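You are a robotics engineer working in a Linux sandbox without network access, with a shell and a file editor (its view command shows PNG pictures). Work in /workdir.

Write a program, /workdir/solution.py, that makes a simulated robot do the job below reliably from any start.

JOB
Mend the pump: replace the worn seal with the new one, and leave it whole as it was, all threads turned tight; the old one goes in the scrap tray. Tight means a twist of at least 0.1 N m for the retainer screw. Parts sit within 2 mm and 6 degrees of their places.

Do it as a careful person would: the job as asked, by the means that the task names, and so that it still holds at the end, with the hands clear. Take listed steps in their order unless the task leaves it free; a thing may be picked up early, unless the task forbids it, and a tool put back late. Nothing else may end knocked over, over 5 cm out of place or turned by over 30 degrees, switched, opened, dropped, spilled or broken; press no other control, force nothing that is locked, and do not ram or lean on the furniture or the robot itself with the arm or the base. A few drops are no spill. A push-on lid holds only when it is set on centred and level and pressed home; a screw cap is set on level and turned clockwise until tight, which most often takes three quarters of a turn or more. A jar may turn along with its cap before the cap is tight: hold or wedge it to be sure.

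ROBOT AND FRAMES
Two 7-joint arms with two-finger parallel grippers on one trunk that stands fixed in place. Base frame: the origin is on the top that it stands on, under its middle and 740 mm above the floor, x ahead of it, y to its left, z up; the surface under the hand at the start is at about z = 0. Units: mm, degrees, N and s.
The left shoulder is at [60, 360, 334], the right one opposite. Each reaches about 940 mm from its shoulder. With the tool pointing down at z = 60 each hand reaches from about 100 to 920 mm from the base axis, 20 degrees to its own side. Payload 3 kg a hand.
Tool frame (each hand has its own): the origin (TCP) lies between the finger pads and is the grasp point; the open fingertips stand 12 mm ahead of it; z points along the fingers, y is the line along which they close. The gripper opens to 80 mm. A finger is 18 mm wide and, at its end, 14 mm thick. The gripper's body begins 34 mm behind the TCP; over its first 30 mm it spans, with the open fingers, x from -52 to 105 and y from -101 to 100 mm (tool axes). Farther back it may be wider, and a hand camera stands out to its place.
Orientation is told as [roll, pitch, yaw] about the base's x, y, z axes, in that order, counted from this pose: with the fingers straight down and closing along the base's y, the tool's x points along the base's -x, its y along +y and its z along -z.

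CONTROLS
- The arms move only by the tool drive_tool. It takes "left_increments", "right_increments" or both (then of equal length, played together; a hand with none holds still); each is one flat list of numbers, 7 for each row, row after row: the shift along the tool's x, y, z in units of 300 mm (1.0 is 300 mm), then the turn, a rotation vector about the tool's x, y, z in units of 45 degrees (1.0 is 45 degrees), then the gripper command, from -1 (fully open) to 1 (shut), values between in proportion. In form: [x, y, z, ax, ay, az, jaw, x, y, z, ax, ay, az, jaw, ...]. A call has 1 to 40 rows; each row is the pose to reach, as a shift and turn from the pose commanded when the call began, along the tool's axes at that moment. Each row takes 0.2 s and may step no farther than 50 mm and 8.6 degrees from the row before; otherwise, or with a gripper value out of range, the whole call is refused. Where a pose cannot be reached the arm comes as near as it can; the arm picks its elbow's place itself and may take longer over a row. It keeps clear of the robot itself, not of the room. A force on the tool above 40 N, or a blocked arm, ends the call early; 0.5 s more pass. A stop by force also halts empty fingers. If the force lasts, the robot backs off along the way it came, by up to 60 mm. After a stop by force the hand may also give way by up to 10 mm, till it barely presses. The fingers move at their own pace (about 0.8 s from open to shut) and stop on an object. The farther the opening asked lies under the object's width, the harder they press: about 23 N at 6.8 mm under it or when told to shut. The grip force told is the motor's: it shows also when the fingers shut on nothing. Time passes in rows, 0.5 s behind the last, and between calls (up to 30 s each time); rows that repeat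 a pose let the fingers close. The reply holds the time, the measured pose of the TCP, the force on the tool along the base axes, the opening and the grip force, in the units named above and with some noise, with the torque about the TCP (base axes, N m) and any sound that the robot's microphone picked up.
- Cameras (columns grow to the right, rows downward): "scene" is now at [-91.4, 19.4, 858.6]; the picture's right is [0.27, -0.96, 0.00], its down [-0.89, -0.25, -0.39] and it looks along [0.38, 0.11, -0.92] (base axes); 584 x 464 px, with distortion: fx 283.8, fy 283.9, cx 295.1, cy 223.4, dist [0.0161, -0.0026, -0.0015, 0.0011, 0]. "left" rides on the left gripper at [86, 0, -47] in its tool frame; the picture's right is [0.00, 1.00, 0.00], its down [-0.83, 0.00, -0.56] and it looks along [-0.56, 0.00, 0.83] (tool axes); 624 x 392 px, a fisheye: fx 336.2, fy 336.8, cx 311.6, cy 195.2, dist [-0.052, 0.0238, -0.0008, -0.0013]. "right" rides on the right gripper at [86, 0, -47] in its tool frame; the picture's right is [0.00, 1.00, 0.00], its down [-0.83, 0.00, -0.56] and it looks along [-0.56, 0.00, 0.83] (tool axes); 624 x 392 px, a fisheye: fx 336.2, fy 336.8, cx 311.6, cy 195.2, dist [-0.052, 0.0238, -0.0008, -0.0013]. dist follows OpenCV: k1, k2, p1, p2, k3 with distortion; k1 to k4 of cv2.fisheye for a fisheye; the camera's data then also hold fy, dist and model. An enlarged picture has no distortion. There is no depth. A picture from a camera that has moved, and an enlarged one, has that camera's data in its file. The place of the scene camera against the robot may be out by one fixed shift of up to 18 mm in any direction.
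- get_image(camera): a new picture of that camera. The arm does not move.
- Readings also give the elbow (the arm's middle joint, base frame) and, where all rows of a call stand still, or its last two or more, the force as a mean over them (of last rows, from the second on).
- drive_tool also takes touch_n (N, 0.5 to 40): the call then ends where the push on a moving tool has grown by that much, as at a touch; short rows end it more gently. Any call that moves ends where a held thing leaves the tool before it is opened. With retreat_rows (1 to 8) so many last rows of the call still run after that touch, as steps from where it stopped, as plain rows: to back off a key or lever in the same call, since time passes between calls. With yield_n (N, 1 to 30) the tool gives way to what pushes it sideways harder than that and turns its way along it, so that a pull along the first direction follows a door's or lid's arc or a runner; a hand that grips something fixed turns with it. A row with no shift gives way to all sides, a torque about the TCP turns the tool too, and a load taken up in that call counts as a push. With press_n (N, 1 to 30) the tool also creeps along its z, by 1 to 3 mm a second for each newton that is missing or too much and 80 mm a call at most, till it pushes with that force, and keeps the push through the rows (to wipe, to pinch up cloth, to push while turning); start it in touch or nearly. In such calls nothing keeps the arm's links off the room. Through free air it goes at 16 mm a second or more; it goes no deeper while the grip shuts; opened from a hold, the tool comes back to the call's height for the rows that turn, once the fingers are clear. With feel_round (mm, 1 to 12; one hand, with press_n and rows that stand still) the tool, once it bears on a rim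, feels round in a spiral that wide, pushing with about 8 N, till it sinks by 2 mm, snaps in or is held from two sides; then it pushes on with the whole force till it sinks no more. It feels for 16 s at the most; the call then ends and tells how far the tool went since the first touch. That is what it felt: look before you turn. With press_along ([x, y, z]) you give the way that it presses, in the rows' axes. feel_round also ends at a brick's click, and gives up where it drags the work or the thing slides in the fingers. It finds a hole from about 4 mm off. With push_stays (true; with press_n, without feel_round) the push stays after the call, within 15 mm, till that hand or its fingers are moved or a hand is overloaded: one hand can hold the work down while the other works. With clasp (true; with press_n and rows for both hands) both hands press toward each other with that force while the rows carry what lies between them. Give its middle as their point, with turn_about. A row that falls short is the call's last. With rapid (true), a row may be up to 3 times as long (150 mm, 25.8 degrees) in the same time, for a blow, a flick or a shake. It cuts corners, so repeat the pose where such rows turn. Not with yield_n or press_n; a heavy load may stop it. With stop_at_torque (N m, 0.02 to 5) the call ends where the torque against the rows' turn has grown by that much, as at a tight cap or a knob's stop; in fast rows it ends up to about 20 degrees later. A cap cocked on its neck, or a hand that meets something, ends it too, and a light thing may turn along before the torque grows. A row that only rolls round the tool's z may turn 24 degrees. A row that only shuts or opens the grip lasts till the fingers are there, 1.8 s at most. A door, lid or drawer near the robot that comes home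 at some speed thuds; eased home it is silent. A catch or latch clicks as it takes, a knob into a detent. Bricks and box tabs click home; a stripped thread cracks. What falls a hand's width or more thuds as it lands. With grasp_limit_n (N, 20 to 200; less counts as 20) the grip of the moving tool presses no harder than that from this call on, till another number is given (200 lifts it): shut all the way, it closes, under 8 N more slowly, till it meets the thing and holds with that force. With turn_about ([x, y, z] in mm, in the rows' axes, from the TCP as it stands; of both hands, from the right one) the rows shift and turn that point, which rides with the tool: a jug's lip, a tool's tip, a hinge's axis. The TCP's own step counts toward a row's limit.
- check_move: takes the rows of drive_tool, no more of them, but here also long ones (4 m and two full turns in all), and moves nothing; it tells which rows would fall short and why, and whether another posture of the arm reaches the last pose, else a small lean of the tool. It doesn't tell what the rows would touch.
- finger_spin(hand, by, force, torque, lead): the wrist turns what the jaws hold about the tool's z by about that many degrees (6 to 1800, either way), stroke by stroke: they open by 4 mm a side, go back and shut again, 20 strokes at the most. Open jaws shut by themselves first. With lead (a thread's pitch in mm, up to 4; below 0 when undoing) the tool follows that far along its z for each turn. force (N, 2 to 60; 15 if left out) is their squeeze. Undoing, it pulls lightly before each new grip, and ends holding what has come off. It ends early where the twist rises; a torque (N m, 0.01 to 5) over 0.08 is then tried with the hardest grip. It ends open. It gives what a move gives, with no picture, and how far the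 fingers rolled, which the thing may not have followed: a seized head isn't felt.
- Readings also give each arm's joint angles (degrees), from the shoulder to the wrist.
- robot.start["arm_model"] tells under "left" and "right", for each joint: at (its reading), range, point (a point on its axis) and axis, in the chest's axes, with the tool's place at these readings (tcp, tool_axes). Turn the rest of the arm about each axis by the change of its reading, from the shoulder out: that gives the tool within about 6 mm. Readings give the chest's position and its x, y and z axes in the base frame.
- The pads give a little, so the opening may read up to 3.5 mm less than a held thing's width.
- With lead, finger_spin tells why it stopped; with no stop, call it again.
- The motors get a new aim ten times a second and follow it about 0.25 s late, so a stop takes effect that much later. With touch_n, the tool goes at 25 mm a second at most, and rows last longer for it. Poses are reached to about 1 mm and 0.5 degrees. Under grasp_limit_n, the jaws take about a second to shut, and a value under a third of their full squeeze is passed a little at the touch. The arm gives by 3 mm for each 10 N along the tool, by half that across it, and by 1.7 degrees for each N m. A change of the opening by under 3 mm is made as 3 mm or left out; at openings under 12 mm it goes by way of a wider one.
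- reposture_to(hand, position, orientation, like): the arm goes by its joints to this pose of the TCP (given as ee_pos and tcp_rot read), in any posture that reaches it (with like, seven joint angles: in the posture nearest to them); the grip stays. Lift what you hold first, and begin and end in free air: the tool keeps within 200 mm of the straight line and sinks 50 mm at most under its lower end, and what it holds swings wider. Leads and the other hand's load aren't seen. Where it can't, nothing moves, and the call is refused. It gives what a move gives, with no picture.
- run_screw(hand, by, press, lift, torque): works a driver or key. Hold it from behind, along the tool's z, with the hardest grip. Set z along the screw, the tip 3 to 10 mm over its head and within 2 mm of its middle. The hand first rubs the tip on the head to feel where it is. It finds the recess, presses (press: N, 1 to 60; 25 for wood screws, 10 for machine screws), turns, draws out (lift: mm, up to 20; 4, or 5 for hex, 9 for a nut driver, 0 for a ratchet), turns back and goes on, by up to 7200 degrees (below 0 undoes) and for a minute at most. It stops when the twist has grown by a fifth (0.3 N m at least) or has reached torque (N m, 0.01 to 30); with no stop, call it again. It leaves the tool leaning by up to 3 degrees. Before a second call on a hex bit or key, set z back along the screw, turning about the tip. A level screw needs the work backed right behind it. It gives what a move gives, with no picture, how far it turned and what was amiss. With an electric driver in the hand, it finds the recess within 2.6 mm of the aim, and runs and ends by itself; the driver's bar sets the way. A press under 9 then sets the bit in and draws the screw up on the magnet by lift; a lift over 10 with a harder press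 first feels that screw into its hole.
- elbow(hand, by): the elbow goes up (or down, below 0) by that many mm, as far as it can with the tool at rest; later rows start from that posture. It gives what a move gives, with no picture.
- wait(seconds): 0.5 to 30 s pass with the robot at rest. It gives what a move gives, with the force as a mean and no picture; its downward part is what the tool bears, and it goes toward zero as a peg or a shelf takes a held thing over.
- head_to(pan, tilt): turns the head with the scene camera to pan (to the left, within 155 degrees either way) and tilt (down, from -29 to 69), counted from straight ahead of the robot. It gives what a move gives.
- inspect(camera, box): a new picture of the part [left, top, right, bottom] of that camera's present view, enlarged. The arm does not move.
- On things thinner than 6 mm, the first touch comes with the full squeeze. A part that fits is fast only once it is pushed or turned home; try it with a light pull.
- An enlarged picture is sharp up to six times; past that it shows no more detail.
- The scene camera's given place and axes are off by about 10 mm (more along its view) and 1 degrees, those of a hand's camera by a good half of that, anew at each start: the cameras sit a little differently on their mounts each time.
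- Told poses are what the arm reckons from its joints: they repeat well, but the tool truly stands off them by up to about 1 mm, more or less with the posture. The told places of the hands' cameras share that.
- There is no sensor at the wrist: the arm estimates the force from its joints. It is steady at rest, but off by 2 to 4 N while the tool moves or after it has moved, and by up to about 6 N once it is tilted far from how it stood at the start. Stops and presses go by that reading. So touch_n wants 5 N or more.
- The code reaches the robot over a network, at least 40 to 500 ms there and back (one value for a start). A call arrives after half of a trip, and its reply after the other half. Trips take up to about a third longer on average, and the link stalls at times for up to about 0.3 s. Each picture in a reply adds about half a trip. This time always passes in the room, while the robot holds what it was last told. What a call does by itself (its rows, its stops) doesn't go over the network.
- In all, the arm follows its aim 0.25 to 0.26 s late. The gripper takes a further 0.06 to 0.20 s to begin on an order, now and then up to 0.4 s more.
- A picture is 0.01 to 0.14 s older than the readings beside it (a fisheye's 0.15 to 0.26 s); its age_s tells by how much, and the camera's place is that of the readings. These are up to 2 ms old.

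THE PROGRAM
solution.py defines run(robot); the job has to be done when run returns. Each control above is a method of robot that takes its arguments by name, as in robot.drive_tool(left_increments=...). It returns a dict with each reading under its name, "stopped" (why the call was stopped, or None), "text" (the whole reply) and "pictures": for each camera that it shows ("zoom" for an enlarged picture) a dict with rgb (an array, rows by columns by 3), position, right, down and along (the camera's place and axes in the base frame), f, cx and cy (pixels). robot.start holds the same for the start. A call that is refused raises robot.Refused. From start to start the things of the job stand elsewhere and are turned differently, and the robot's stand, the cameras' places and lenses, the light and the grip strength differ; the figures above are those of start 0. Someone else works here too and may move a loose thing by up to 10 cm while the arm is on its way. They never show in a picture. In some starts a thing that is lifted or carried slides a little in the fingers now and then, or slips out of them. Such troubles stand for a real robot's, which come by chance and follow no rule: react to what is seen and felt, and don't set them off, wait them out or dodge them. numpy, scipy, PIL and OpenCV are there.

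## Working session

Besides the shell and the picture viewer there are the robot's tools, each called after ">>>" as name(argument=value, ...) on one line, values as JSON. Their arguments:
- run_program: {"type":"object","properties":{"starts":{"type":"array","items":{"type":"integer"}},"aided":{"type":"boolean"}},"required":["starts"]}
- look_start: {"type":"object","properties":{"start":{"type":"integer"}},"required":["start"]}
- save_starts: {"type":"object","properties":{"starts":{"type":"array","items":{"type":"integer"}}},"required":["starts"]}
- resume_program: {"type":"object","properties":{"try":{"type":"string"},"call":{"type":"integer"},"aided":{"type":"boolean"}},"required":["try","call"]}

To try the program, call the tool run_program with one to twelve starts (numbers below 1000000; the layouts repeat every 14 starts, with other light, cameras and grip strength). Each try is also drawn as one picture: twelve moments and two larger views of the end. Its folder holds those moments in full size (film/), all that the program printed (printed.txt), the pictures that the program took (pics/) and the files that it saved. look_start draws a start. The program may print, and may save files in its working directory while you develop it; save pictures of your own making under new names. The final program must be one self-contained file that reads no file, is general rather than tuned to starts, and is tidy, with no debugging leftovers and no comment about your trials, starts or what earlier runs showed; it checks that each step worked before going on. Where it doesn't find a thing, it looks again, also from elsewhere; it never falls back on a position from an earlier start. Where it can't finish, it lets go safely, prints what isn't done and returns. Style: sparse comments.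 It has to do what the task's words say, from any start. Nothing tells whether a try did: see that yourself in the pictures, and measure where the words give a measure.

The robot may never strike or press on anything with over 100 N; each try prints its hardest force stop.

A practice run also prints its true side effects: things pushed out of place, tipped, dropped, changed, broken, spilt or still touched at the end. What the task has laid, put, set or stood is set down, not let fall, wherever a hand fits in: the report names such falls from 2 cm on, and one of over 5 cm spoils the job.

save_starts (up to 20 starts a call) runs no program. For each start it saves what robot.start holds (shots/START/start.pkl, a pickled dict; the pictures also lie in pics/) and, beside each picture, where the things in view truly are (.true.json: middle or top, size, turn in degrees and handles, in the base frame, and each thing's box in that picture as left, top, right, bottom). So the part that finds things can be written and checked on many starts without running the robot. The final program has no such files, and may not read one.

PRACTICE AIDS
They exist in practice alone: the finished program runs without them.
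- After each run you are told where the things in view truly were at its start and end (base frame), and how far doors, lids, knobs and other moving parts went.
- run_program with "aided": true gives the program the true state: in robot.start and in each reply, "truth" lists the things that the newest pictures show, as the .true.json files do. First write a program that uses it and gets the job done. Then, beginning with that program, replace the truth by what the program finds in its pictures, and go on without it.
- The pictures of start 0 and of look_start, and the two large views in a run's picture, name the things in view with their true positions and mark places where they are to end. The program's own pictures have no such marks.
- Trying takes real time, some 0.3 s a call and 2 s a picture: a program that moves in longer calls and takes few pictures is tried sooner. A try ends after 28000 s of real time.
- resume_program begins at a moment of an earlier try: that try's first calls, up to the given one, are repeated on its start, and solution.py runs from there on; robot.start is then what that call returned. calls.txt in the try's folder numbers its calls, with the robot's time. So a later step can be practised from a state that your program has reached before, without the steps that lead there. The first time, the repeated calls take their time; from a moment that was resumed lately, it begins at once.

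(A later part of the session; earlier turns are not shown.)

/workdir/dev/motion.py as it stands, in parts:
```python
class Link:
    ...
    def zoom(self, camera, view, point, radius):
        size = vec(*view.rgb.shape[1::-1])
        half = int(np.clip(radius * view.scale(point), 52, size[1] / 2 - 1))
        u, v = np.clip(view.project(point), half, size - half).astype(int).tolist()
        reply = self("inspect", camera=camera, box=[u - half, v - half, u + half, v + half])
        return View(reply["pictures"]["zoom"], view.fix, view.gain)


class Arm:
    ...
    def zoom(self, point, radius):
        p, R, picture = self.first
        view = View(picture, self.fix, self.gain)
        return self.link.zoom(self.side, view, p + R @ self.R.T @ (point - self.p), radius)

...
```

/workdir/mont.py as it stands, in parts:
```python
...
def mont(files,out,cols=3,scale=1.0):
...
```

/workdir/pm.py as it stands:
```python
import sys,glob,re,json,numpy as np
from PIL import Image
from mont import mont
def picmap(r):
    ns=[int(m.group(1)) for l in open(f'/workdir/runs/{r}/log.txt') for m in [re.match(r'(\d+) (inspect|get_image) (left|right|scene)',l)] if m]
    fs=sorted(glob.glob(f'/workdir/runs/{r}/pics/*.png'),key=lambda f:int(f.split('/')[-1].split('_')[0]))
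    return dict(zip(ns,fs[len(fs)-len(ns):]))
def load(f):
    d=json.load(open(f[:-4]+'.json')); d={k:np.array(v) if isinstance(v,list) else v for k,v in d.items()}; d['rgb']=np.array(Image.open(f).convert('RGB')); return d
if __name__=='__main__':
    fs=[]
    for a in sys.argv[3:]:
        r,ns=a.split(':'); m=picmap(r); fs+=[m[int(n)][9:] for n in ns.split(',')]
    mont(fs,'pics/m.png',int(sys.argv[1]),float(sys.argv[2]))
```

```bash
cd /workdir && cat dev/vision.py dev/shapes.py
```

```text
class View:
    """A picture and its camera; `fix` corrects the camera's place and axes, `gain` its colour cast."""

    def __init__(self, picture, fix=np.zeros(6), gain=1.0):
        self.picture, self.fix, self.gain = picture, fix, gain
        self.rgb = (picture["rgb"] / 255 * gain).astype(np.float32) if "rgb" in picture else None
        axes = Rot.from_matrix([picture["right"], picture["down"], picture["along"]]).as_matrix()
        self.eye = picture["position"] + fix[:3] @ axes
        self.axes = Rot.from_rotvec(fix[3:], degrees=True).as_matrix() @ axes
        self.f = vec(picture["f"], picture.get("fy", picture["f"]))
        self.middle = vec(picture["cx"], picture["cy"])

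    def project(self, points):
        c = (np.asarray(points, float) - self.eye) @ self.axes.T
        xy = c[..., :2] / np.maximum(c[..., 2:], 1e-3)
        if "dist" in self.picture:
            k, r = self.picture["dist"], np.linalg.norm(xy, axis=-1, keepdims=True) + 1e-9
            t = np.arctan(r) if self.picture.get("model") == "fisheye" else np.minimum(r, 2)
            xy = xy * t / r * (1 + k[0] * t**2 + k[1] * t**4)
        return xy * self.f + self.middle

    def scale(self, point):
        """Pixels to the millimetre."""
        return self.f[0] / np.linalg.norm(point - self.eye)

    def sees(self, points):
        uv = self.project(points)
        return np.all((uv > 2) & (uv < vec(*self.rgb.shape[1::-1]) - 3), axis=-1)

    def blurred(self, sigma):
        return cv2.GaussianBlur(self.rgb, (0, 0), max(sigma, 0.6))

    @cached_property
    def field(self):
        return edge_field(self.blurred(1.2))

    def edges(self, sigma):
        """The edge field, widened so that a clear edge counts about 1."""
        sigma = max(sigma, 1.2)
        return cv2.GaussianBlur(self.field, (0, 0), sigma) * np.float32(2.5 * sigma)

    def colours(self, points, sigma=1.0):
        return sample(self.blurred(sigma), self.project(points), cv2.BORDER_CONSTANT)

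    def plan(self, centre, half, step, R=np.eye(3)):
        """The picture laid out on a plane: its colours and their places."""
        s = np.arange(-half, half + step / 2, step)
        grid = centre + s[:, None, None] * R[:, 0] + s[None, :, None] * R[:, 1]
        return self.colours(grid, 0.5 * step * self.scale(centre)), grid


def meeting(*lines):
    """The point nearest to lines that are each given by two points."""
    across = [np.eye(3) - np.outer(b - a, b - a) / distance(a, b) ** 2 for a, b in lines]
    return np.linalg.solve(sum(across), sum(A @ a for A, (a, _) in zip(across, lines)))


def sample(image, uv, border=cv2.BORDER_REPLICATE):
    flat = uv.reshape(-1, uv.shape[-2], 2).astype(np.float32)
    return cv2.remap(image, flat, None, cv2.INTER_LINEAR, borderMode=border).reshape(*uv.shape[:-1], -1)


def tinted(rgb, hue, spread, saturation, value=0.06):
    h, s, v = cv2.split(cv2.cvtColor(rgb.reshape(-1, 1, 3), cv2.COLOR_RGB2HSV))
    return ((np.abs(wrap(h - hue)) < spread) & (s > saturation) & (v > value)).reshape(rgb.shape[:-1])


class Blob:
    """The convex patch that a piece of a mask covers on a plan."""

    def __init__(self, outline, grid):
        hull = cv2.convexHull(outline)
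        inside = cv2.fillConvexPoly(np.zeros(grid.shape[:2], np.uint8), hull, 1) > 0
        self.points = grid[inside]
        self.centre = self.points.mean(0)
        self.along = np.linalg.eigh(np.cov(self.points.T))[1][:, -1]
        _, size, turn = cv2.minAreaRect(hull)
        self.width, self.length = (np.sort(size) + 1) * np.linalg.norm(grid[1, 0] - grid[0, 0])
        self.turn = wrap(-turn, 90)


def blobs(mask, grid, close=1, which=cv2.RETR_EXTERNAL):
    mask = cv2.morphologyEx(mask.astype(np.uint8), cv2.MORPH_OPEN, np.ones((3, 3)))
    mask = cv2.morphologyEx(mask, cv2.MORPH_CLOSE, cv2.getStructuringElement(cv2.MORPH_ELLIPSE, (close, close)))
    outlines = cv2.findContours(mask, which, cv2.CHAIN_APPROX_SIMPLE)[0]
    return [Blob(outline, grid) for outline in outlines if cv2.contourArea(outline) > 20]


class Shape:
    """A turned part: its rims (radius, height), solid rings, smooth sides (radius, foot, top) and further lines."""

    def __init__(self, rims=(), rings=(), sides=(), lines=()):
        self.lines = [circle(r, z) for r, z in rims] + list(lines)
        self.rims, self.rings, self.sides = rims, np.reshape(rings, (-1, 4)), sides
        self.points = np.vstack(self.lines)
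        self.height, self.radius = self.points[:, 2].max(), distance(self.points[:, :2], 0).max()

    def visible(self, eye):
        """The points of its edges that show from there, and their directions."""
        lines = self.lines + [stroke(side * r + UP * foot, side * r + UP * top) for r, foot, top in self.sides
                              for side in (heading(bearing(eye) + 90), heading(bearing(eye) - 90))]
        points, tangents = np.vstack(lines), np.vstack([np.gradient(line, axis=0) for line in lines])
        ray = (eye - points) / distance(eye, points)[:, None]
        on_ray = points + np.geomspace(0.8, 70, 40)[:, None, None] * ray
        r, z = np.hypot(on_ray[..., :1], on_ray[..., 1:2]), on_ray[..., 2:]
        inner, outer, foot, top = self.rings.T
        shown = ~np.any((r >= inner) & (r < outer - 0.2) & (z > foot) & (z < top - 0.2), axis=(0, 2))
        return points[shown], tangents[shown]

    def edges(self, view, p, R):
        """The points that a view shows, with the doubled directions of their edges in it."""
        points, tangents = self.visible(R.T @ (view.eye - p))
        way = view.project(p + (points + 0.1 * tangents) @ R.T) - view.project(p + points @ R.T)
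        doubled, shown = 2 * np.arctan2(way[:, 0], -way[:, 1]), view.sees(p + points @ R.T)
        return points[shown], np.c_[np.cos(doubled), np.sin(doubled)][shown]


def stroke(a, b, spacing=2.0):
    return np.linspace(vec(*a), vec(*b), 2 + int(distance(a, b) / spacing))


def circle(radius, z, centre=(0, 0), arc=(0, 360)):
    a = np.radians(np.arange(*arc, 360 / int(14 + 1.6 * radius)))
    return np.c_[centre[0] + radius * np.cos(a), centre[1] + radius * np.sin(a), np.full(len(a), z)]


def edge_field(rgb):
    """Thin edges, each as its strength times its doubled direction."""
    image = np.sqrt(rgb + 0.01)
    gx, gy = cv2.Sobel(image, cv2.CV_32F, 1, 0), cv2.Sobel(image, cv2.CV_32F, 0, 1)
    power = (gx**2 + gy**2).mean(-1) + 1e-12
    floor = 1.5 * np.median(np.sqrt(power)) + 0.008
    thin = cv2.Canny((gx * 4000).astype(np.int16), (gy * 4000).astype(np.int16),
                     2500 * floor, 4500 * floor, L2gradient=True) > 0
    field = np.dstack([(gx**2 - gy**2).mean(-1), 2 * (gx * gy).mean(-1)])
    return (field * (thin / (power + floor**2))[..., None]).astype(np.float32)


def peaks(values, grid, least):
    highest = (values == cv2.dilate(values, np.ones((15, 15)))) & (values > least)
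    return grid[highest][np.argsort(-values[highest])]


def sweep(view, shape, centre, half, count=4):
    """The likeliest places of a round shape that stands on the plane through centre."""
    total = 0
    for radius, z in shape.rims[:2]:
        step = np.clip(shape.rims[0][0] / 12, 0.6, 1.5)
        rgb, grid = view.plan(centre + UP * z, half, step)
        field = edge_field(cv2.GaussianBlur(rgb, (0, 0), 0.7))
        s = np.arange(-int(radius / step) - 4, int(radius / step) + 5)
        around = s[None] + 1j * s[:, None]
        ring = np.exp(2j * np.angle(around) - (abs(around) - radius / step) ** 2 / 2.5) * step / (2 * np.pi * radius)
        total = total + cv2.filter2D(field[..., 0], -1, ring.real) + cv2.filter2D(field[..., 1], -1, ring.imag)
    return peaks(total, grid, 0.3)[:count] - UP * z


def changes(before, now, centre, radius, ignored):
    """The places on the plane through centre where two pictures from one stance differ most."""
    old, new = np.sqrt(before.blurred(1)), np.sqrt(now.blurred(1))
    new, near = new * np.median(old / (new + 1e-3), axis=(0, 1)), np.ones((5, 5))
    change = np.clip(np.maximum(new - cv2.dilate(old, near), cv2.erode(old, near) - new).max(-1), 0, 0.2)
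    for p, size in ignored:
        cv2.circle(change, np.clip(now.project(p), -999, 1999).astype(int).tolist(), int(size * now.scale(p)), 0, -1)
    _, grid = now.plan(centre, 400, 2)
    change = sample(change, now.project(grid), cv2.BORDER_CONSTANT)[..., 0]
    spots = cv2.GaussianBlur(change, (0, 0), radius / 5) - cv2.GaussianBlur(change, (0, 0), radius)
    return list(peaks(spots, grid, 0.012)[:3])


class Fit:
    """The pose, within `spread` (mm and degrees, axes of R) of a guess, that lays a shape on the views' edges."""

    def __init__(self, views, shape, p, spread, R=np.eye(3), pivot=0.0):
        seen = [(view, *shape.edges(view, p, R)) for view in (views if isinstance(views, list) else [views])]
        self.p, self.R, self.score, self.count = p, R, 0.0, sum(len(points) for _, points, _ in seen)
        if min(len(points) for _, points, _ in seen) < 12:
            return

        def poses(x):
            turns = R @ Rot.from_rotvec(x[:, 3:], degrees=True).as_matrix()
            return p + x[:, :3] @ R.T + pivot * (R[:, 2] - turns[:, :, 2]), turns

        rng, spread = np.random.default_rng(0), np.r_[spread, np.zeros(6 - len(spread))]
        x = rng.uniform(-1, 1, (2500, 6)) * spread
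        x[:400] *= 0.25
        for blur in np.geomspace(np.clip(spread[:3].max() / 12, 0.4, 1.5), 0.15 * len(seen), 11):
            (places, turns), scores = poses(x), 0
            for view, points, wanted in seen:
                uv = view.project(places[:, None] + points @ turns.transpose(0, 2, 1))
                met = sample(view.edges(blur * view.scale(p)), uv, cv2.BORDER_CONSTANT)
                scores = scores + np.einsum("knc,nc->k", met, wanted) / len(points) / len(seen)
            best = x[np.argsort(-scores)[:30]]
            a, b, c = best[rng.integers(30, size=(3, 300))]
            jitter = rng.normal(size=(300, 6)) * blur * [0.5, 0.5, 0.5, 1.5, 1.5, 1.5]
            x = np.clip(np.vstack([best, a + rng.uniform(0, 0.9, (300, 1)) * (b - c) + jitter]), -spread, spread)
        (self.p,), (self.R,) = poses(best[:1])
        self.score = float(scores.max())

    @property
    def clarity(self):
        """How far the score stands over what chance gives for so many points."""
        return (self.score - 0.15) * np.sqrt(self.count)


def find_poses(views, shape, near, half):
    """The best fits of a round shape, lying in any way, with its middle in a box about `near`."""
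    grid = near + np.stack(np.meshgrid(*[np.arange(-h, h + 1, 2.0) for h in half]), -1)
    shrink = [1 / view.scale(near) for view in views]
    fields = [cv2.resize(view.edges((0.7 + shape.radius / 40) / k), None, fx=k, fy=k, interpolation=cv2.INTER_AREA)
              for view, k in zip(views, shrink)]
    places = [(view.project(grid) + 0.5) * k - 0.5 for view, k in zip(views, shrink)]
    guesses, middle, size = [], shape.height / 2, int(np.hypot(shape.radius, shape.height / 2) * 1.2) + 2
    for n in range(240):
        R, total = leaning(137.5 * n, np.degrees(np.arccos(1 - n / 119.5)), 0) @ DOWN, 0
        for view, k, field, uv in zip(views, shrink, fields, places):
            points, wanted = shape.edges(view, near - R[:, 2] * middle, R)
            offsets = view.project(near + (points - UP * middle) @ R.T) - view.project(near)
            stamp = np.zeros((2 * size + 1, 2 * size + 1, 2), np.float32)
            np.add.at(stamp, tuple(np.rint(offsets * k + size).astype(int).T[::-1]), wanted / max(len(points), 12))
            met = sum(cv2.filter2D(field[..., c], -1, stamp[..., c], borderType=cv2.BORDER_CONSTANT) for c in (0, 1))
            total = total + sample(met, uv, cv2.BORDER_CONSTANT)
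        guesses.append((total.max(), grid.reshape(-1, 3)[total.argmax()] - R[:, 2] * middle, R))
    fits = []
    while guesses and len(fits) < 8:
        _, p, R = max(guesses, key=lambda guess: guess[0])
        guesses = [guess for guess in guesses if guess[2][:, 2] @ R[:, 2] < 0.93]
        rough = Fit(views, shape, p, [6, 6, 6, 14, 14], R, middle)
        fits.append(Fit(views, shape, rough.p, [3, 3, 3, 6, 6], rough.R, middle))
    return sorted(fits, key=lambda fit: (0.35 - fit.score) * fit.count)


BLUE, GREEN, RED, ORANGE = (222, 22, 0.45), (134, 20, 0.45), (357, 14, 0.5), (28, 18, 0.22)
REED = [circle(5, 48.4, (0, 10), (0, 180)), circle(5, 48.4, (0, -10), (180, 360)),
        stroke((5, -10, 48.4), (5, 10, 48.4), 0.9), stroke((-5, -10, 48.4), (-5, 10, 48.4), 0.9)]
EAR = [stroke((27, 10, 0), (41, 10, 0)), stroke((27, -10, 0), (41, -10, 0)), stroke((43, -8, 0), (43, 8, 0)),
       circle(3.4, 0, (34, 0))]
EARS = [line * [side, 1, 1] + UP * z for line in EAR for side in (1, -1) for z in (0, 7)]
FINS = [(28.5, z) for z in (14.7, 16.8, 20.7, 22.8, 26.7, 28.8, 32.7, 34.8, 38.7)]
TURNING = ([(26, 47), (25, 48), (26, 42.2), (25.9, 0), (24, 0), (22, 2.2)] + FINS,
           [(0, 28.5, 14.7, 38.7), (0, 26, 14, 47), (0, 25, 14, 48), (22.1, 26, 2.2, 15), (24.1, 26, 0, 3)])
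BARREL = Shape(*TURNING)
TRIM = Shape(rings=TURNING[1], lines=REED + EARS)
CYLINDER = Shape(*TURNING, lines=REED + EARS)
PISTON = Shape([(10.1, 4.2), (11, 3.2), (3.8, 4.2), (2.8, 3.2)], [(3.8, 10.4, 0, 4.2), (3, 11, 0, 3.2)])
SEAL = Shape([(20.75, 8.5), (11.25, 2), (19.7, 8.2), (21.35, 1.2), (11.25, 0)],
             [(19.8, 21.4, 0, 7.5), (19.8, 20.8, 0, 8.4), (11.3, 21.4, 0, 2)])
LIP = Shape(lines=[circle(r, z, arc=(-65, 66)) for r, z in ((20.75, 8.5), (19.7, 8.2), (21.35, 1.2))])
RETAINER = Shape([(19.35, 5.9), (12.6, 15), (19.1, 0.5), (12.1, 0), (11.3, 0.8)],
                 [(12.2, 19.3, 0.6, 5.9), (0, 12.7, 3.5, 15)], [(12.6, 6, 15)])
SCREW = Shape([(5.4, 24.7), (4.4, 26), (5.4, 21.8), (2, 0)], [(0, 2.5, 0, 23), (0, 5.4, 21.8, 25)],
              [(2.5, 1, 20.5), (2.5, 2, 21.5), (5.4, 22, 24.5)])
CORNERS = [(42, 57, 0), (-42, 57, 0), (-42, -57, 0), (42, -57, 0)]
TRAY = Shape(lines=[stroke(CORNERS[k - 1], CORNERS[k], 3.5) for k in range(4)])
HOLE = Shape([(5.5, 0), (3.5, -2.6)])
HEAD = Shape([(5.4, -0.9), (4.4, 0.4)])
BIT = Shape(lines=[stroke((0, 2.85, 9), (0, 2.85, 20), 1.7), stroke((0, -2.85, 9), (0, -2.85, 20), 1.7),
                   circle(2.85, 9, arc=(-70, 71)), circle(2.85, 9, arc=(-60, 61))])


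def find_reed(view, near, half=35):
    """The blue valve reed on the cylinder's top: the patch that keeps its shape at the most thresholds."""
    rgb, grid = view.plan(near, half, 0.15)
    blue = cv2.GaussianBlur((rgb[..., 2] - rgb[..., 1]) / (rgb[..., 2] + rgb[..., 1] + 0.02), (0, 0), 1.5)
    found = [blob for level in np.arange(-0.02, 0.16, 0.015) for blob in blobs(blue > level, grid, 15)
             if 25 < blob.length < 35 and 2.5 < blob.length / blob.width < 3.6]
    same = max(([b for b in found if distance(a.centre, b.centre) < 2] for a in found), key=len, default=None)
    return same and same[(len(same) - 1) // 2]


def find_cross(view, near, half):
    """The white cross on the driver's top: its middle and its turn."""
    rgb, grid = view.plan(near, half, 1.0)
    blue = tinted(rgb, *BLUE)
    ring = cv2.circle(np.zeros((27, 27), np.float32), (13, 13), 12, 1)
    inside = cv2.filter2D(blue.astype(np.float32), -1, ring / ring.sum()) > 0.9
    if not (inside & ~blue).any():
        return None
    middle = grid[inside][rgb[inside, 0].argmax()]
    rgb, grid = view.plan(middle, 12, 0.15)
    points = grid[rgb[..., 0] > (np.median(rgb[..., 0]) + rgb[..., 0].max()) / 2]
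    spokes = (points - points.mean(0)) @ [1, 1j, 0]
    return points.mean(0), np.degrees(np.angle((spokes**4).sum())) / 4


def find_tray(view, near, half):
    rgb, grid = view.plan(near, half, 1.0)
    for blob in blobs(tinted(rgb, *RED), grid, 7):
        if 45 < blob.width < 125 and 80 < blob.length < 150:
            return blob
    return None


def find_handle(view, near, half):
    """The lying driver: the middle of its handle, the way to its tip and the side that its black pad is on."""
    rgb, grid = view.plan(near, half, 1.0)
    bar = grid[tinted(rgb, *RED) | tinted(rgb, *GREEN)]
    for blob in blobs(tinted(rgb, *BLUE), grid, 7):
        ahead, behind = (np.sum(distance(bar, blob.centre + blob.along * end) < 30) for end in (62, -62))
        if 95 < blob.length < 160 and 36 < blob.width < 80 and ahead != behind:
            tipwards = blob.along * np.sign(ahead - behind)
            pad = blob.points[~tinted(view.colours(blob.points), *BLUE)] - blob.centre
            return blob.centre, tipwards, np.sign(np.cross(tipwards, pad.sum(0))[2])
    return None


def mat_tint(view, near):
    hue, saturation, value = np.median(cv2.cvtColor(view.plan(near, 130, 4)[0], cv2.COLOR_RGB2HSV), axis=(0, 1))
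    return hue, 25, 0.5 * saturation, 0.55 * value


def mat_end(view, tint, near):
    """How far ahead of the robot the mat meets the wall."""
    rgb, grid = view.plan(near, 300, 3)
    return grid[tinted(rgb, tint[0], 12, tint[2]).mean(1) > 0.2, 0, 0].max(initial=near[0])


def bare_bench(views, tint):
    """A test for whether places are empty: some view shows the bench's mat behind them."""
    mats = [tinted(view.blurred(0.6), *tint).astype(np.float32) for view in views]
    return lambda points: sum(sample(mat, view.project(points), cv2.BORDER_CONSTANT)[..., 0]
                              for view, mat in zip(views, mats)) > 0.5


def islands(view, tint, centre, size):
    """The places of things of about this size that lie by themselves on the mat."""
    rgb, grid = view.plan(centre, 330, 1.2)
    found = blobs(~tinted(rgb, *tint), grid, 1, cv2.RETR_LIST)
    return [blob.centre for blob in found if 0.4 < blob.length / size < 1.5]


def in_the_open(view, tint, place, radius):
    """Whether the mat or the tray shows around a place."""
    around = view.colours(place + circle(radius + 20, 0))
    return (tinted(around, *tint) | tinted(around, *RED)).mean() > 0.3


def free_spot(view, wish, taken):
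    _, grid = view.plan(wish, 200, 4)
    room = 4 * cv2.distanceTransform(bare_bench([view], mat_tint(view, wish))(grid).astype(np.uint8), cv2.DIST_L2, 5)
    for p in taken:
        room = np.minimum(room, distance(grid, p) - 55)
    merit = np.minimum(room, 50) - 0.1 * distance(grid, wish)
    return grid.reshape(-1, 3)[merit.argmax()]
```

```bash
cd /workdir && ls runs/047_start7004 && wc -l runs/047_start7004/calls.txt && tail -130 runs/047_start7004/calls.txt | cut -c1-130; ls runs/047_start7004/pics | grep png | tail -40 | tr '\n' ' '
```

```text
calls.txt
film
film.png
pics
printed.txt
solution.py
419 runs/047_start7004/calls.txt
290 607.0 s drive_tool
291 608.4 s reposture_to
292 610.8 s drive_tool
293 611.1 s inspect
294 612.7 s drive_tool
295 613.0 s inspect
296 614.0 s drive_tool
297 617.0 s drive_tool
298 618.9 s drive_tool
299 620.2 s drive_tool
300 622.9 s drive_tool
301 625.4 s drive_tool
302 627.0 s reposture_to
303 631.5 s drive_tool
304 633.1 s reposture_to
305 635.1 s drive_tool
306 636.5 s reposture_to
307 636.7 s inspect
308 639.3 s drive_tool
309 639.5 s inspect
310 640.9 s drive_tool
311 642.4 s drive_tool
312 645.7 s drive_tool
313 648.5 s drive_tool
314 651.2 s drive_tool
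315 654.0 s drive_tool
316 655.1 s drive_tool
317 656.9 s drive_tool
318 658.2 s drive_tool
319 659.3 s drive_tool
320 659.6 s inspect
321 661.2 s reposture_to
322 663.6 s drive_tool
323 665.1 s reposture_to
324 665.3 s inspect
325 670.5 s drive_tool
326 671.9 s reposture_to
327 676.8 s drive_tool
328 678.8 s reposture_to
329 680.6 s drive_tool
330 681.9 s drive_tool
331 683.8 s drive_tool
332 685.0 s drive_tool
333 688.5 s drive_tool
334 690.0 s drive_tool
335 691.8 s drive_tool
336 693.6 s drive_tool
337 698.4 s drive_tool
338 700.3 s reposture_to
339 704.5 s drive_tool
340 706.0 s reposture_to
341 706.2 s inspect
342 710.1 s drive_tool
343 711.6 s reposture_to
344 714.2 s drive_tool
345 718.0 s drive_tool
346 720.7 s reposture_to
347 721.9 s drive_tool
348 722.1 s get_image
349 722.5 s inspect
350 724.5 s drive_tool
351 724.7 s inspect
352 726.4 s drive_tool
353 729.3 s drive_tool
354 734.5 s drive_tool
355 735.9 s drive_tool
356 738.1 s drive_tool
357 739.8 s drive_tool
358 742.7 s reposture_to
359 746.4 s drive_tool
360 747.8 s reposture_to
361 752.0 s drive_tool
362 753.7 s reposture_to
363 757.4 s drive_tool
364 759.2 s reposture_to
365 764.4 s drive_tool
366 767.0 s drive_tool
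367 768.7 s drive_tool
368 768.9 s inspect
369 769.5 s check_move
370 772.8 s drive_tool
371 773.1 s inspect
372 774.6 s drive_tool
373 777.4 s drive_tool
374 779.2 s drive_tool
375 781.4 s drive_tool
376 783.7 s drive_tool
377 786.9 s drive_tool
378 787.1 s inspect
379 789.3 s drive_tool
380 790.4 s drive_tool
381 797.2 s drive_tool
382 801.0 s drive_tool
383 810.4 s drive_tool
384 812.6 s drive_tool
385 814.9 s drive_tool
386 816.1 s drive_tool
387 816.4 s inspect
388 818.5 s drive_tool
389 819.6 s drive_tool
390 826.6 s drive_tool
391 830.4 s drive_tool
392 835.7 s drive_tool
393 837.8 s drive_tool
394 840.2 s drive_tool
395 841.3 s drive_tool
396 841.5 s inspect
397 843.5 s drive_tool
398 844.7 s drive_tool
399 850.8 s drive_tool
400 854.5 s drive_tool
401 871.5 s drive_tool
402 873.6 s drive_tool
403 876.0 s drive_tool
404 877.1 s drive_tool
405 877.4 s inspect
406 879.2 s drive_tool
407 880.4 s drive_tool
408 885.0 s drive_tool
409 888.8 s drive_tool
410 905.8 s drive_tool
411 907.9 s drive_tool
412 910.3 s drive_tool
413 912.8 s drive_tool
414 914.8 s drive_tool
415 916.4 s drive_tool
416 919.4 s drive_tool
417 927.6 s drive_tool
418 930.0 s drive_tool
419 935.8 s drive_tool
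155_zoom.png 157_zoom.png 170_left.png 172_left.png 180_left.png 187_zoom.png 191_left.png 192_zoom.png 195_zoom.png 205_zoom.png 212_zoom.png 215_zoom.png 223_zoom.png 230_zoom.png 245_left.png 248_zoom.png 274_left.png 277_zoom.png 283_zoom.png 294_left.png 297_zoom.png 321_left.png 325_zoom.png 331_zoom.png 340_zoom.png 342_zoom.png 355_zoom.png 357_zoom.png 368_zoom.png 372_zoom.png 391_zoom.png 398_right.png 399_zoom.png 401_zoom.png 419_zoom.png 422_zoom.png 430_zoom.png 439_zoom.png 449_zoom.png 459_zoom.png 
```

```bash
cd /workdir && python3 - <<E
from mont import mont
d='runs/047_start7004/pics/'
f=['325_zoom','331_zoom','340_zoom','342_zoom','355_zoom','357_zoom','368_zoom','372_zoom','391_zoom','419_zoom','422_zoom','430_zoom','439_zoom','449_zoom','459_zoom']
mont([d+x+'.png' for x in f],'pics/m.png',5,0.5)
E
cat mont.py
```

```text
import sys
from PIL import Image, ImageDraw
def mont(files,out,cols=3,scale=1.0):
    ims=[Image.open(f).convert('RGB') if isinstance(f,str) else Image.fromarray(f) for f in files]
    if scale!=1: ims=[i.resize((int(i.width*scale),int(i.height*scale)),Image.LANCZOS) for i in ims]
    w=max(i.width for i in ims);h=max(i.height for i in ims)
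    cols=min(cols,len(ims))
    rows=(len(ims)+cols-1)//cols
    W=Image.new('RGB',(w*cols,h*rows))
    d=ImageDraw.Draw(W)
    for k,i in enumerate(ims):
        W.paste(i,(k%cols*w,k//cols*h))
        if isinstance(files[k],str): d.text((k%cols*w+3,k//cols*h+3),files[k].replace('runs/','').replace('/pics',''),fill=(255,255,0))
    W.save(out)
if __name__=='__main__':
    mont(sys.argv[4:],sys.argv[1],int(sys.argv[2]),float(sys.argv[3]))
```

View /workdir/pics/m.png

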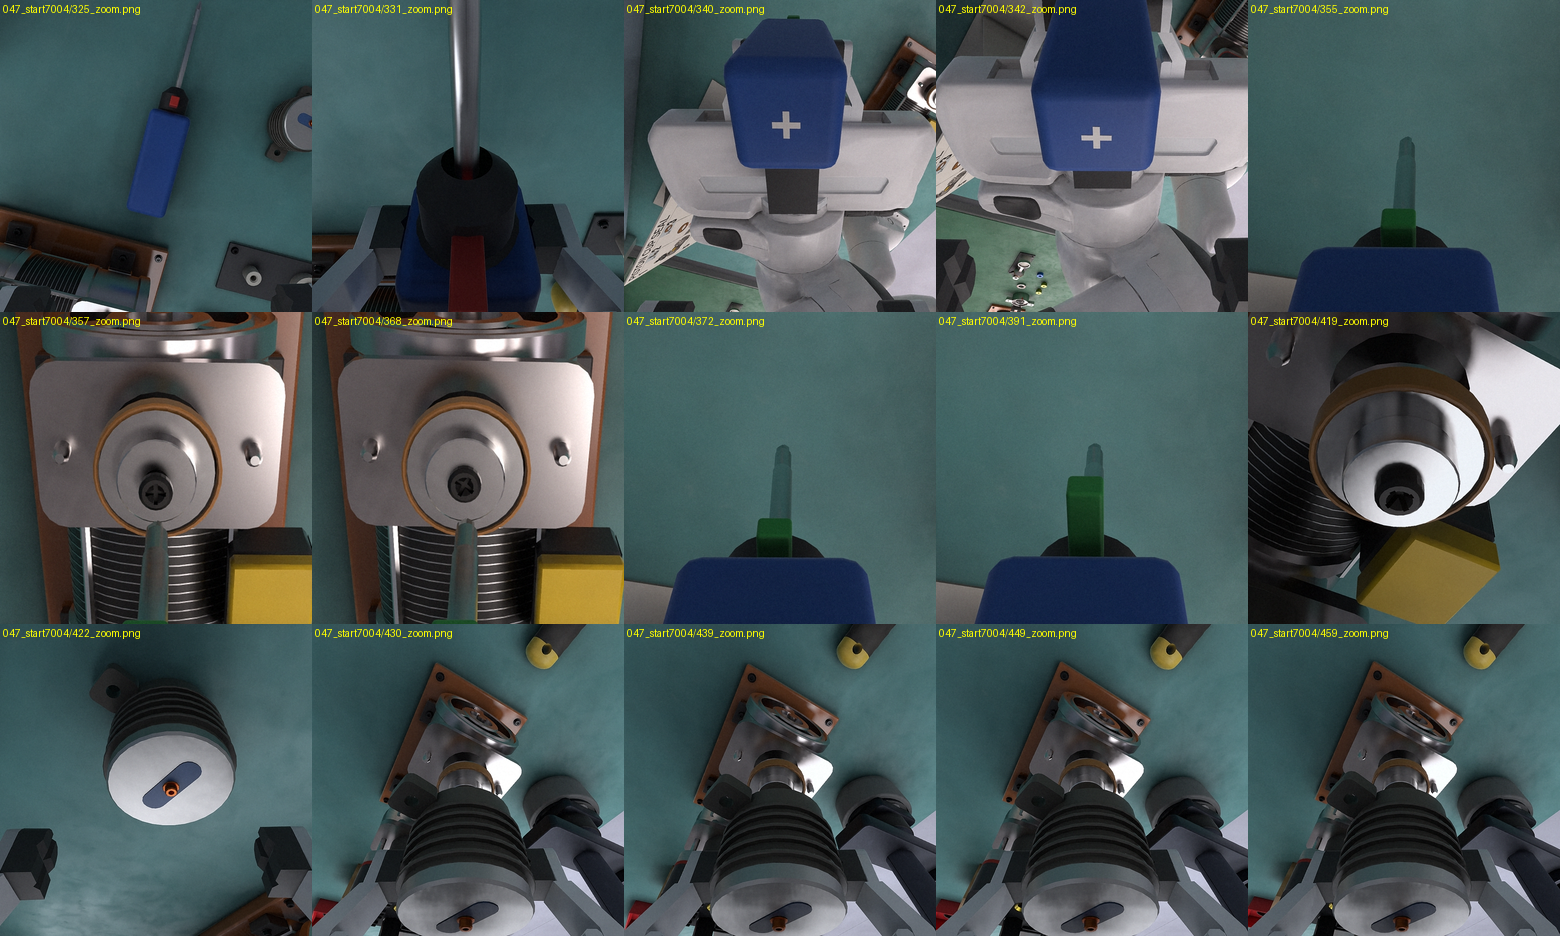

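```bash
cd /workdir && python3 - <<E
from mont import mont
import glob
d='runs/047_start7004/pics/'
f=[d+x+'.png' for x in ['419_zoom','422_zoom','430_zoom']]
for s in (7005,):
    g=sorted(glob.glob(f'runs/047_start{s}/pics/*zoom.png'))
    f+=g[-4:-1]
mont(f,'pics/m.png',3,0.85)
E
cat mkres.py; cat dev/res.py; cat dev/debug.py
```

```text
# mkres.py RUN 'code' -> dev/res.py : rebuilds the job's state for resume_program
import sys,re,pickle,numpy as np
r=sys.argv[1]; t=open(f'runs/{r}/log.txt').read()
F={m.group(1):eval(m.group(2)) for m in re.finditer(r'cal (\w+) (\[.*?\])',t)}
w=re.search(r'wall (\S+) \[(.*?)\]',t); S=pickle.load(open('shots/0/start.pkl','rb'))
def plain(x): return {k:plain(v) for k,v in x.items() if k!='rgb'} if isinstance(x,dict) else np.asarray(x).tolist()
st={k:plain(S[k]) for k in ('arm_model','pictures','chest position','left_ee_pos','left_tcp_rot','right_ee_pos','right_tcp_rot')}
open('dev/res.py','w').write(f'''

ST={st!r}
for v in ST["pictures"].values(): v["rgb"]=np.zeros((392,624,3),np.uint8); v["position"]=np.array(v["position"])
def run(robot):
    class Rb: start=ST
    job=Job(Rb); job.link.robot,job.link.now=robot,robot.start; F={F!r}
    for a in (job.left,job.right):
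        a.fix=np.array(F[a.side][:6]); a.table=F[a.side][8]-158.4; a.opening=0 if a.read("grasp_force")>2 else float(a.read("finger_gap"))
    job.pump=at_height(F["left"][6:],0); job.pump_turn=0; job.wall={w.group(1)}; job.tint=({",".join(w.group(2).split())}); job.leaflet=KDTree(np.zeros((0,2)))
    job.cylinder.rest,job.retainer.rest,sp=(job.left.level(job.pump+w,0) for w in ([240,-130,0],[150,-20,0],[250,0,0])); job.screw.rest=job.worn.rest=job.new.rest=sp
    job.cylinder.stands_at(job.cylinder.rest); job.overviews=[(job.pump+s,R,None) for s,R in OVERVIEWS[::-1]]; d=job.driver
    try:
        {sys.argv[2]}
    except Exception: log(traceback.format_exc()); print(traceback.format_exc()[-400:])
''')


ST={'arm_model': {'left': {'at': [4.72, -0.17, -0.89, 115.87, -0.03, 64.31, 3.81], 'range': [[-164.0, 164.0], [-99.0, 99.0], [-164.0, 164.0], [6.0, 174.0], [-164.0, 164.0], [-33.0, 179.0], [-209.0, 119.0]], 'point': [[60.0, 360.0, 0.0], [60.0, 360.0, 0.0], [59.1, 360.1, 316.0], [141.4, 354.6, 316.3], [522.3, 329.1, 224.1], [522.3, 329.1, 224.1], [610.1, 323.2, 117.0]], 'axis': [[0.0, 0.0, -1.0], [0.0824, 0.9966, 0.0], [0.0029, -0.0002, -1.0], [0.0668, 0.9978, 0.0], [-0.899, 0.0602, 0.4337], [0.067, 0.9978, 0.0004], [0.0003, -0.0004, 1.0]], 'slides': [False, False, False, False, False, False, False], 'tcp': [610.1, 323.3, 17.0], 'tool_axes': [[-1.0, 0.0005, 0.0003], [0.0005, 1.0, 0.0004], [-0.0003, 0.0004, -1.0]]}, 'right': {'at': [12.78, -2.44, 4.49, 118.56, 0.22, 63.88, 17.15], 'range': [[-164.0, 164.0], [-99.0, 99.0], [-164.0, 164.0], [6.0, 174.0], [-164.0, 164.0], [-33.0, 179.0], [-209.0, 119.0]], 'point': [[60.0, -360.0, 0.0], [60.0, -360.0, 0.0], [46.9, -363.0, 315.7], [125.6, -338.5, 319.2], [489.6, -225.7, 224.2], [489.6, -225.7, 224.2], [573.7, -199.8, 117.2]],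 'axis': [[0.0, 0.0, 1.0], [-0.2212, 0.9752, 0.0], [-0.0415, -0.0094, 0.9991], [-0.2967, 0.955, -0.0033], [0.8578, 0.265, -0.4403], [-0.2951, 0.9555, 0.0001], [-0.0001, 0.0, -1.0]], 'slides': [False, False, False, False, False, False, False], 'tcp': [573.7, -199.8, 17.2], 'tool_axes': [[-1.0, -0.0002, 0.0001], [-0.0002, 1.0, 0.0], [-0.0001, 0.0, -1.0]]}}, 'pictures': {'scene': {'position': [-91.4, 19.4, 858.6], 'right': [0.2723, -0.9622, 0.0], 'down': [-0.885, -0.2504, -0.3926], 'along': [0.3777, 0.1069, -0.9197], 'f': 283.8, 'cx': 295.1, 'cy': 223.4, 'fy': 283.9, 'dist': [0.0161, -0.0026, -0.0015, 0.0011, 0.0], 'model': 'radial', 'age_s': 0.022}, 'right': {'position': [489.0, -199.0, 398.4], 'right': [0.0005, 1.0, -0.0003], 'down': [0.8274, -0.0002, 0.5617], 'along': [0.5617, -0.0005, -0.8274], 'f': 336.2, 'cx': 311.6, 'cy': 195.2, 'fy': 336.8, 'dist': [-0.052, 0.0238, -0.0008, -0.0013], 'model': 'fisheye', 'age_s': 0.178}, 'left': {'position': [525.0, 323.3, 399.3], 'right': [0.0009, 1.0, -0.0001], 'down': [0.8275, -0.0008, 0.5615], 'along': [0.5615, -0.0005, -0.8275], 'f': 336.2, 'cx': 311.6, 'cy': 195.2, 'fy': 336.8, 'dist': [-0.052, 0.0238, -0.0008, -0.0013], 'model': 'fisheye', 'age_s': 0.235}}, 'chest position': [-0.1, -0.1, 334.2], 'left_ee_pos': [610.1, 323.4, 350.8], 'left_tcp_rot': [0.0, 0.0, 0.0], 'right_ee_pos': [573.6, -199.8, 351.3], 'right_tcp_rot': [0.0, 0.0, 0.0]}
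for v in ST["pictures"].values(): v["rgb"]=np.zeros((392,624,3),np.uint8); v["position"]=np.array(v["position"])
def run(robot):
    class Rb: start=ST
    job=Job(Rb); job.link.robot,job.link.now=robot,robot.start; F={'right': [1.479, -6.458, 3.592, -0.321, 0.39, 0.02, 189.066, -39.536, 158.365], 'left': [-1.33, -0.496, 10.111, 0.191, -0.136, 0.495, 189.543, -39.869, 159.632]}
    for a in (job.left,job.right):
        a.fix=np.array(F[a.side][:6]); a.table=F[a.side][8]-158.4; a.opening=0 if a.read("grasp_force")>2 else float(a.read("finger_gap"))
    job.pump=at_height(F["left"][6:],0); job.pump_turn=0; job.wall=715.0; job.tint=(179.08,25.,0.17,0.22); job.leaflet=KDTree(np.zeros((0,2)))
    job.cylinder.rest,job.retainer.rest,sp=(job.left.level(job.pump+w,0) for w in ([240,-130,0],[150,-20,0],[250,0,0])); job.screw.rest=job.worn.rest=job.new.rest=sp
    job.cylinder.stands_at(job.cylinder.rest); job.overviews=[(job.pump+s,R,None) for s,R in OVERVIEWS[::-1]]; d=job.driver
    try:
        d.fell=True; d.use(lambda: note("!!! OK"))
    except Exception: log(traceback.format_exc()); print(traceback.format_exc()[-400:])


# ---- development only
import traceback, pickle, re
np.set_printoptions(suppress=True, legacy="1.25")
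_LOG = open("log.txt","w")
DBG = dict(n=0, truth={}, prev={}, fits=[])
def log(*a):
    print(*a, file=_LOG); _LOG.flush()
def note(*a):
    log(f"   >>{DBG['n']}",*a)
def true(name):
    t=DBG["truth"].get({"cylinder":"finned cylinder","retainer":"seal retainer","screw":"retainer screw"}.get(name,name)); return t and (t.get("centre") or t.get("top"), t.get("tilt"))
def true_tip(arm,R):
    t=DBG["truth"].get("electric cross screwdriver shaft"); return t and ((vec(*t["pivot"])-arm.p)@R).round(1)
_call = Link.__call__
def _logged(self, name, **args):
    DBG["n"] += 1
    try:
        o = _call(self, name, **args)
    except self.robot.Refused as e:
        log(DBG["n"], name, "REFUSED", e); raise
    for t in o.get("truth") or []:
        DBG["truth"][t["name"]] = t
    h = args.get("hand") or ("left" if "left_increments" in args else "right" if "right_increments" in args else None)
    if name == "check_move": log(DBG["n"], name, o["text"][:200])
    elif h:
        extra = [l[:160] for l in o["text"].split("\n") if not l.startswith(("clock","left_","right_","chest","head pan","stopped in","stops so far")) and "joints allow" not in l]
        opts = {k: v for k, v in args.items() if not k.endswith("increments") and k not in ("hand","position","orientation","like","press_along")}
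        log(DBG["n"], name[:5], h[0], o["clock"], o[h+"_ee_pos"], o[h+"_tcp_rot"], "F", o[h+"_contact_force"], "Tz", o[h+"_ft_torque"][2], "g", o[h+"_finger_gap"], o[h+"_grasp_force"], "q", [round(x) for x in o[h+"_joint angles"]], opts or "", str(o["stopped"] or "")[:110], extra or "")
    elif name in ("inspect", "get_image"):
        log(DBG["n"], name, args.get("camera"))
    ch = []
    for t in o.get("truth") or []:
        if "shaft" in t["name"]: continue
        s = (t.get("centre") or t.get("top"), t.get("yaw"), t.get("tilt")) if "now" not in t else t["now"]
        key = t["name"] + str("top" in t)
        if DBG["prev"].get(key) != s: ch.append(f"{t['name'][:14]} {s}")
        DBG["prev"][key] = s
    if ch: log("      T:", "; ".join(ch))
    return o
Link.__call__ = _logged
_fit = Fit.__init__
def _fitted(self, view, shape, p, spread, *a, **k):
    _fit(self, view, shape, p, spread, *a, **k)
    name = next((n for n, v in globals().items() if v is shape), "?")
    DBG["fits"].append(dict(n=DBG["n"], shape=name, p=p, spread=spread, args=a, fp=self.p, fR=self.R, score=self.score))
    if not isinstance(view, list): log(f"   fit{DBG['n']}", name, len(spread), self.p.round(1), (self.p-p).round(1), "tilt", round(tilt(self.R)), "yaw", round(bearing(self.R[:,0]),1), "score", round(self.score,2))
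Fit.__init__ = _fitted
_run = run
def run(robot):
    try: _run(robot)
    except Exception: log(traceback.format_exc()); print(traceback.format_exc()[-300:])
    pickle.dump(DBG["fits"], open("fits.pkl","wb"))
```

View /workdir/pics/m.png

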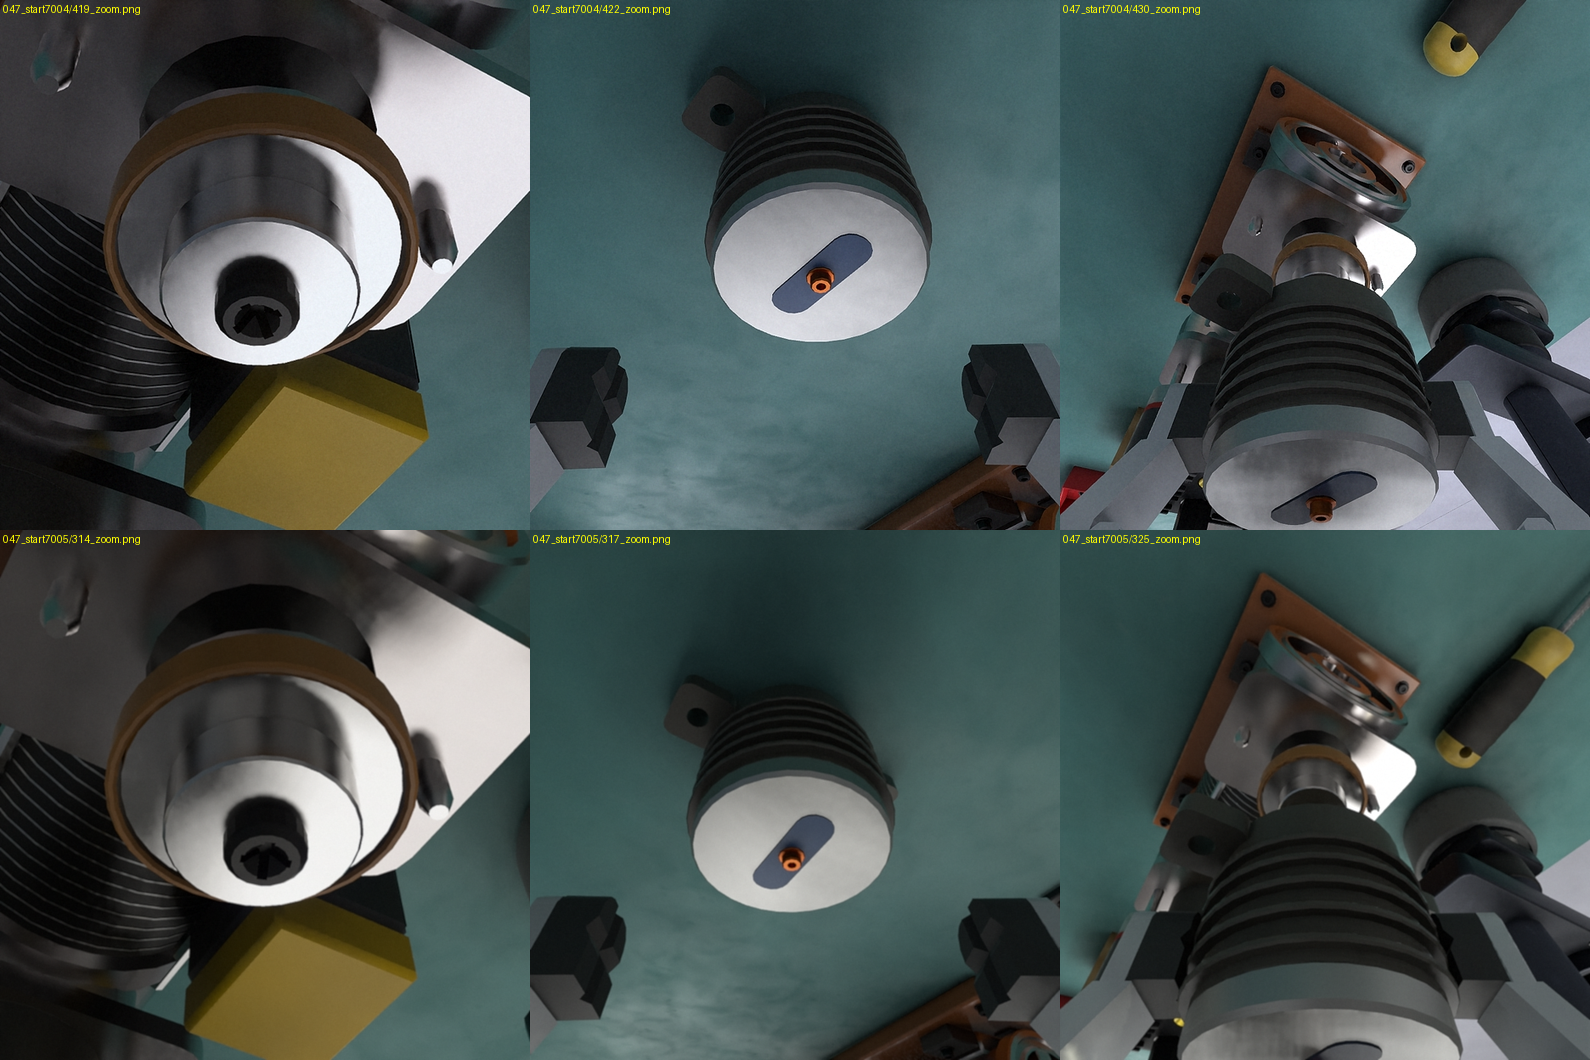

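```bash
cd /workdir && cp solution.py /tmp/keep.py && cat > solution.py <<E
def run(robot):
    s=robot.start
    print({k:s[k] for k in s if k.startswith('left')})
    o=robot.get_image(camera='left')
    for t in o['truth']:
        if any(w in t['name'] for w in ('cylinder','retainer','new seal','pump','piston')): print({k:v for k,v in t.items() if k!='box'})
E
cat off.py; cat offb.py
```

```text
import pickle
exec(open('/workdir/dev/base.py').read()); exec(open('/workdir/dev/motion.py').read())
class Rb: start=pickle.load(open('/workdir/shots/0/start.pkl','rb'))
link=Link(Rb); L,Rt=Arm(link,'left'),Arm(link,'right')
np.set_printoptions(suppress=True,precision=1,linewidth=150)
exec(open('/workdir/dev/vision.py').read())
from mont import mont
def shots(r): return pickle.load(open(f'/workdir/runs/{r}/shots.pkl','rb'))
def u8(x): return (np.clip(x,0,1)*255).astype(np.uint8)
def TT(s,name):
    t=s['truth'][name]; return vec(*(t.get('centre') or t['top']))
R12=[f'012_start{k}' for k in (0,1,2,7,11,12)]
FIX=pickle.load(open('/workdir/dev/fix.pkl','rb'))
def VW(r,s): return View(s['pic'],FIX[r,s['side']][:6])
exec(open('/workdir/dev/shapes.py').read())
def overlay(v,shape,f,col=(0,255,0),im=None):
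    im=u8(np.sqrt(v.rgb)).copy() if im is None else im; P,_=shape.visible(f.R.T@(v.eye-f.p))
    for u in v.project(f.p+P@f.R.T): cv2.circle(im,tuple(int(round(a)) for a in np.clip(u,-9999,9999)),1,col,-1)
    return im
from scipy.ndimage import maximum_filter
def accum(items,rs,zs,arcs=((-176,176),(-95,95),(85,275)),top=10):
    for arc in arcs:
        A=0
        for v,p,R in items:
            fld=cv2.GaussianBlur(edge_field(v.blurred(1.2)),(0,0),1.2)*3
            a=np.radians(bearing(R.T@(v.eye-p))+np.linspace(*arc,48))
            d=np.c_[np.cos(a),np.sin(a),0*a]@R.T; t=np.c_[-np.sin(a),np.cos(a),0*a]@R.T
            P=p+rs[None,:,None,None]*d+zs[:,None,None,None]*R[:,2]
            uv=v.project(P); w=v.project(P+t*.1)-uv; db=2*np.arctan2(w[...,0],-w[...,1])
            m=sample(fld,uv); A=A+(m[...,0]*np.cos(db)+m[...,1]*np.sin(db)).mean(-1)/len(items)
        pk=sorted(np.argwhere(A==maximum_filter(A,5)),key=lambda p:-A[tuple(p)])[:top]
        print(arc,len(items),' '.join(f'({rs[j]:.2f},{zs[i]:.1f}){A[i,j]:.2f}' for i,j in pk))
from pm import picmap,load
import re,glob
def fixes(r): return {m.group(1):np.array(eval(m.group(2))) for m in re.finditer(r'cal (\w+) (\[.*?\])',open(f'/workdir/runs/{r}/log.txt').read())}
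def PV(r,n,side='left'): return View(load(picmap(r)[n]),fixes(r)[side][:6])
def SV(s): return View(s['pic'],s['fix'])
def pairs():
    P={}
    for k in (0,1,3,4,5,6):
        S=[s for s in shots(f'021_start{k}') if s['tag']=='pair']
        for a,b in zip(S[::2],S[1::2]): P[k,a['name']]=([SV(a),SV(b)],a['truth'][a['name']])
    return P
exec(open('/workdir/off.py').read())
for f in ('parts','driver','bench','job'): exec(open(f'/workdir/dev/{f}.py').read())
note=lambda *a:None
J=Job(Rb); J.pump=vec(190,-40,0); J.pump_turn=0; J.wall=712; J.leaflet=KDTree(np.zeros((0,2))); J.worn.rest=vec(440,-40,0); J.retainer.rest=vec(340,-60,0); J.tint=(190,25,.2,.2)
J.cylinder.stands_at(vec(430,-170,0))
def place(part,mid,axis):
    axis=np.array(axis,float)/np.linalg.norm(axis); R=Rot.align_vectors([axis],[UP])[0].as_matrix(); part.stands_at(vec(*mid)-axis*part.shape.height/2,R); part.flipped=tilt(R)>110
def options(part,n=3):
    G=J.grasps(part,[])
    for m in [(0.5,5),(-2,0)]:
        ok=[g for g in G if J.has_room(*g,part,m)]
        print(m,len(ok),[(angles(R).round().tolist(),bool(J.has_posture(p,R))) for p,R in ok[::max(1,len(ok)//n)]])
```

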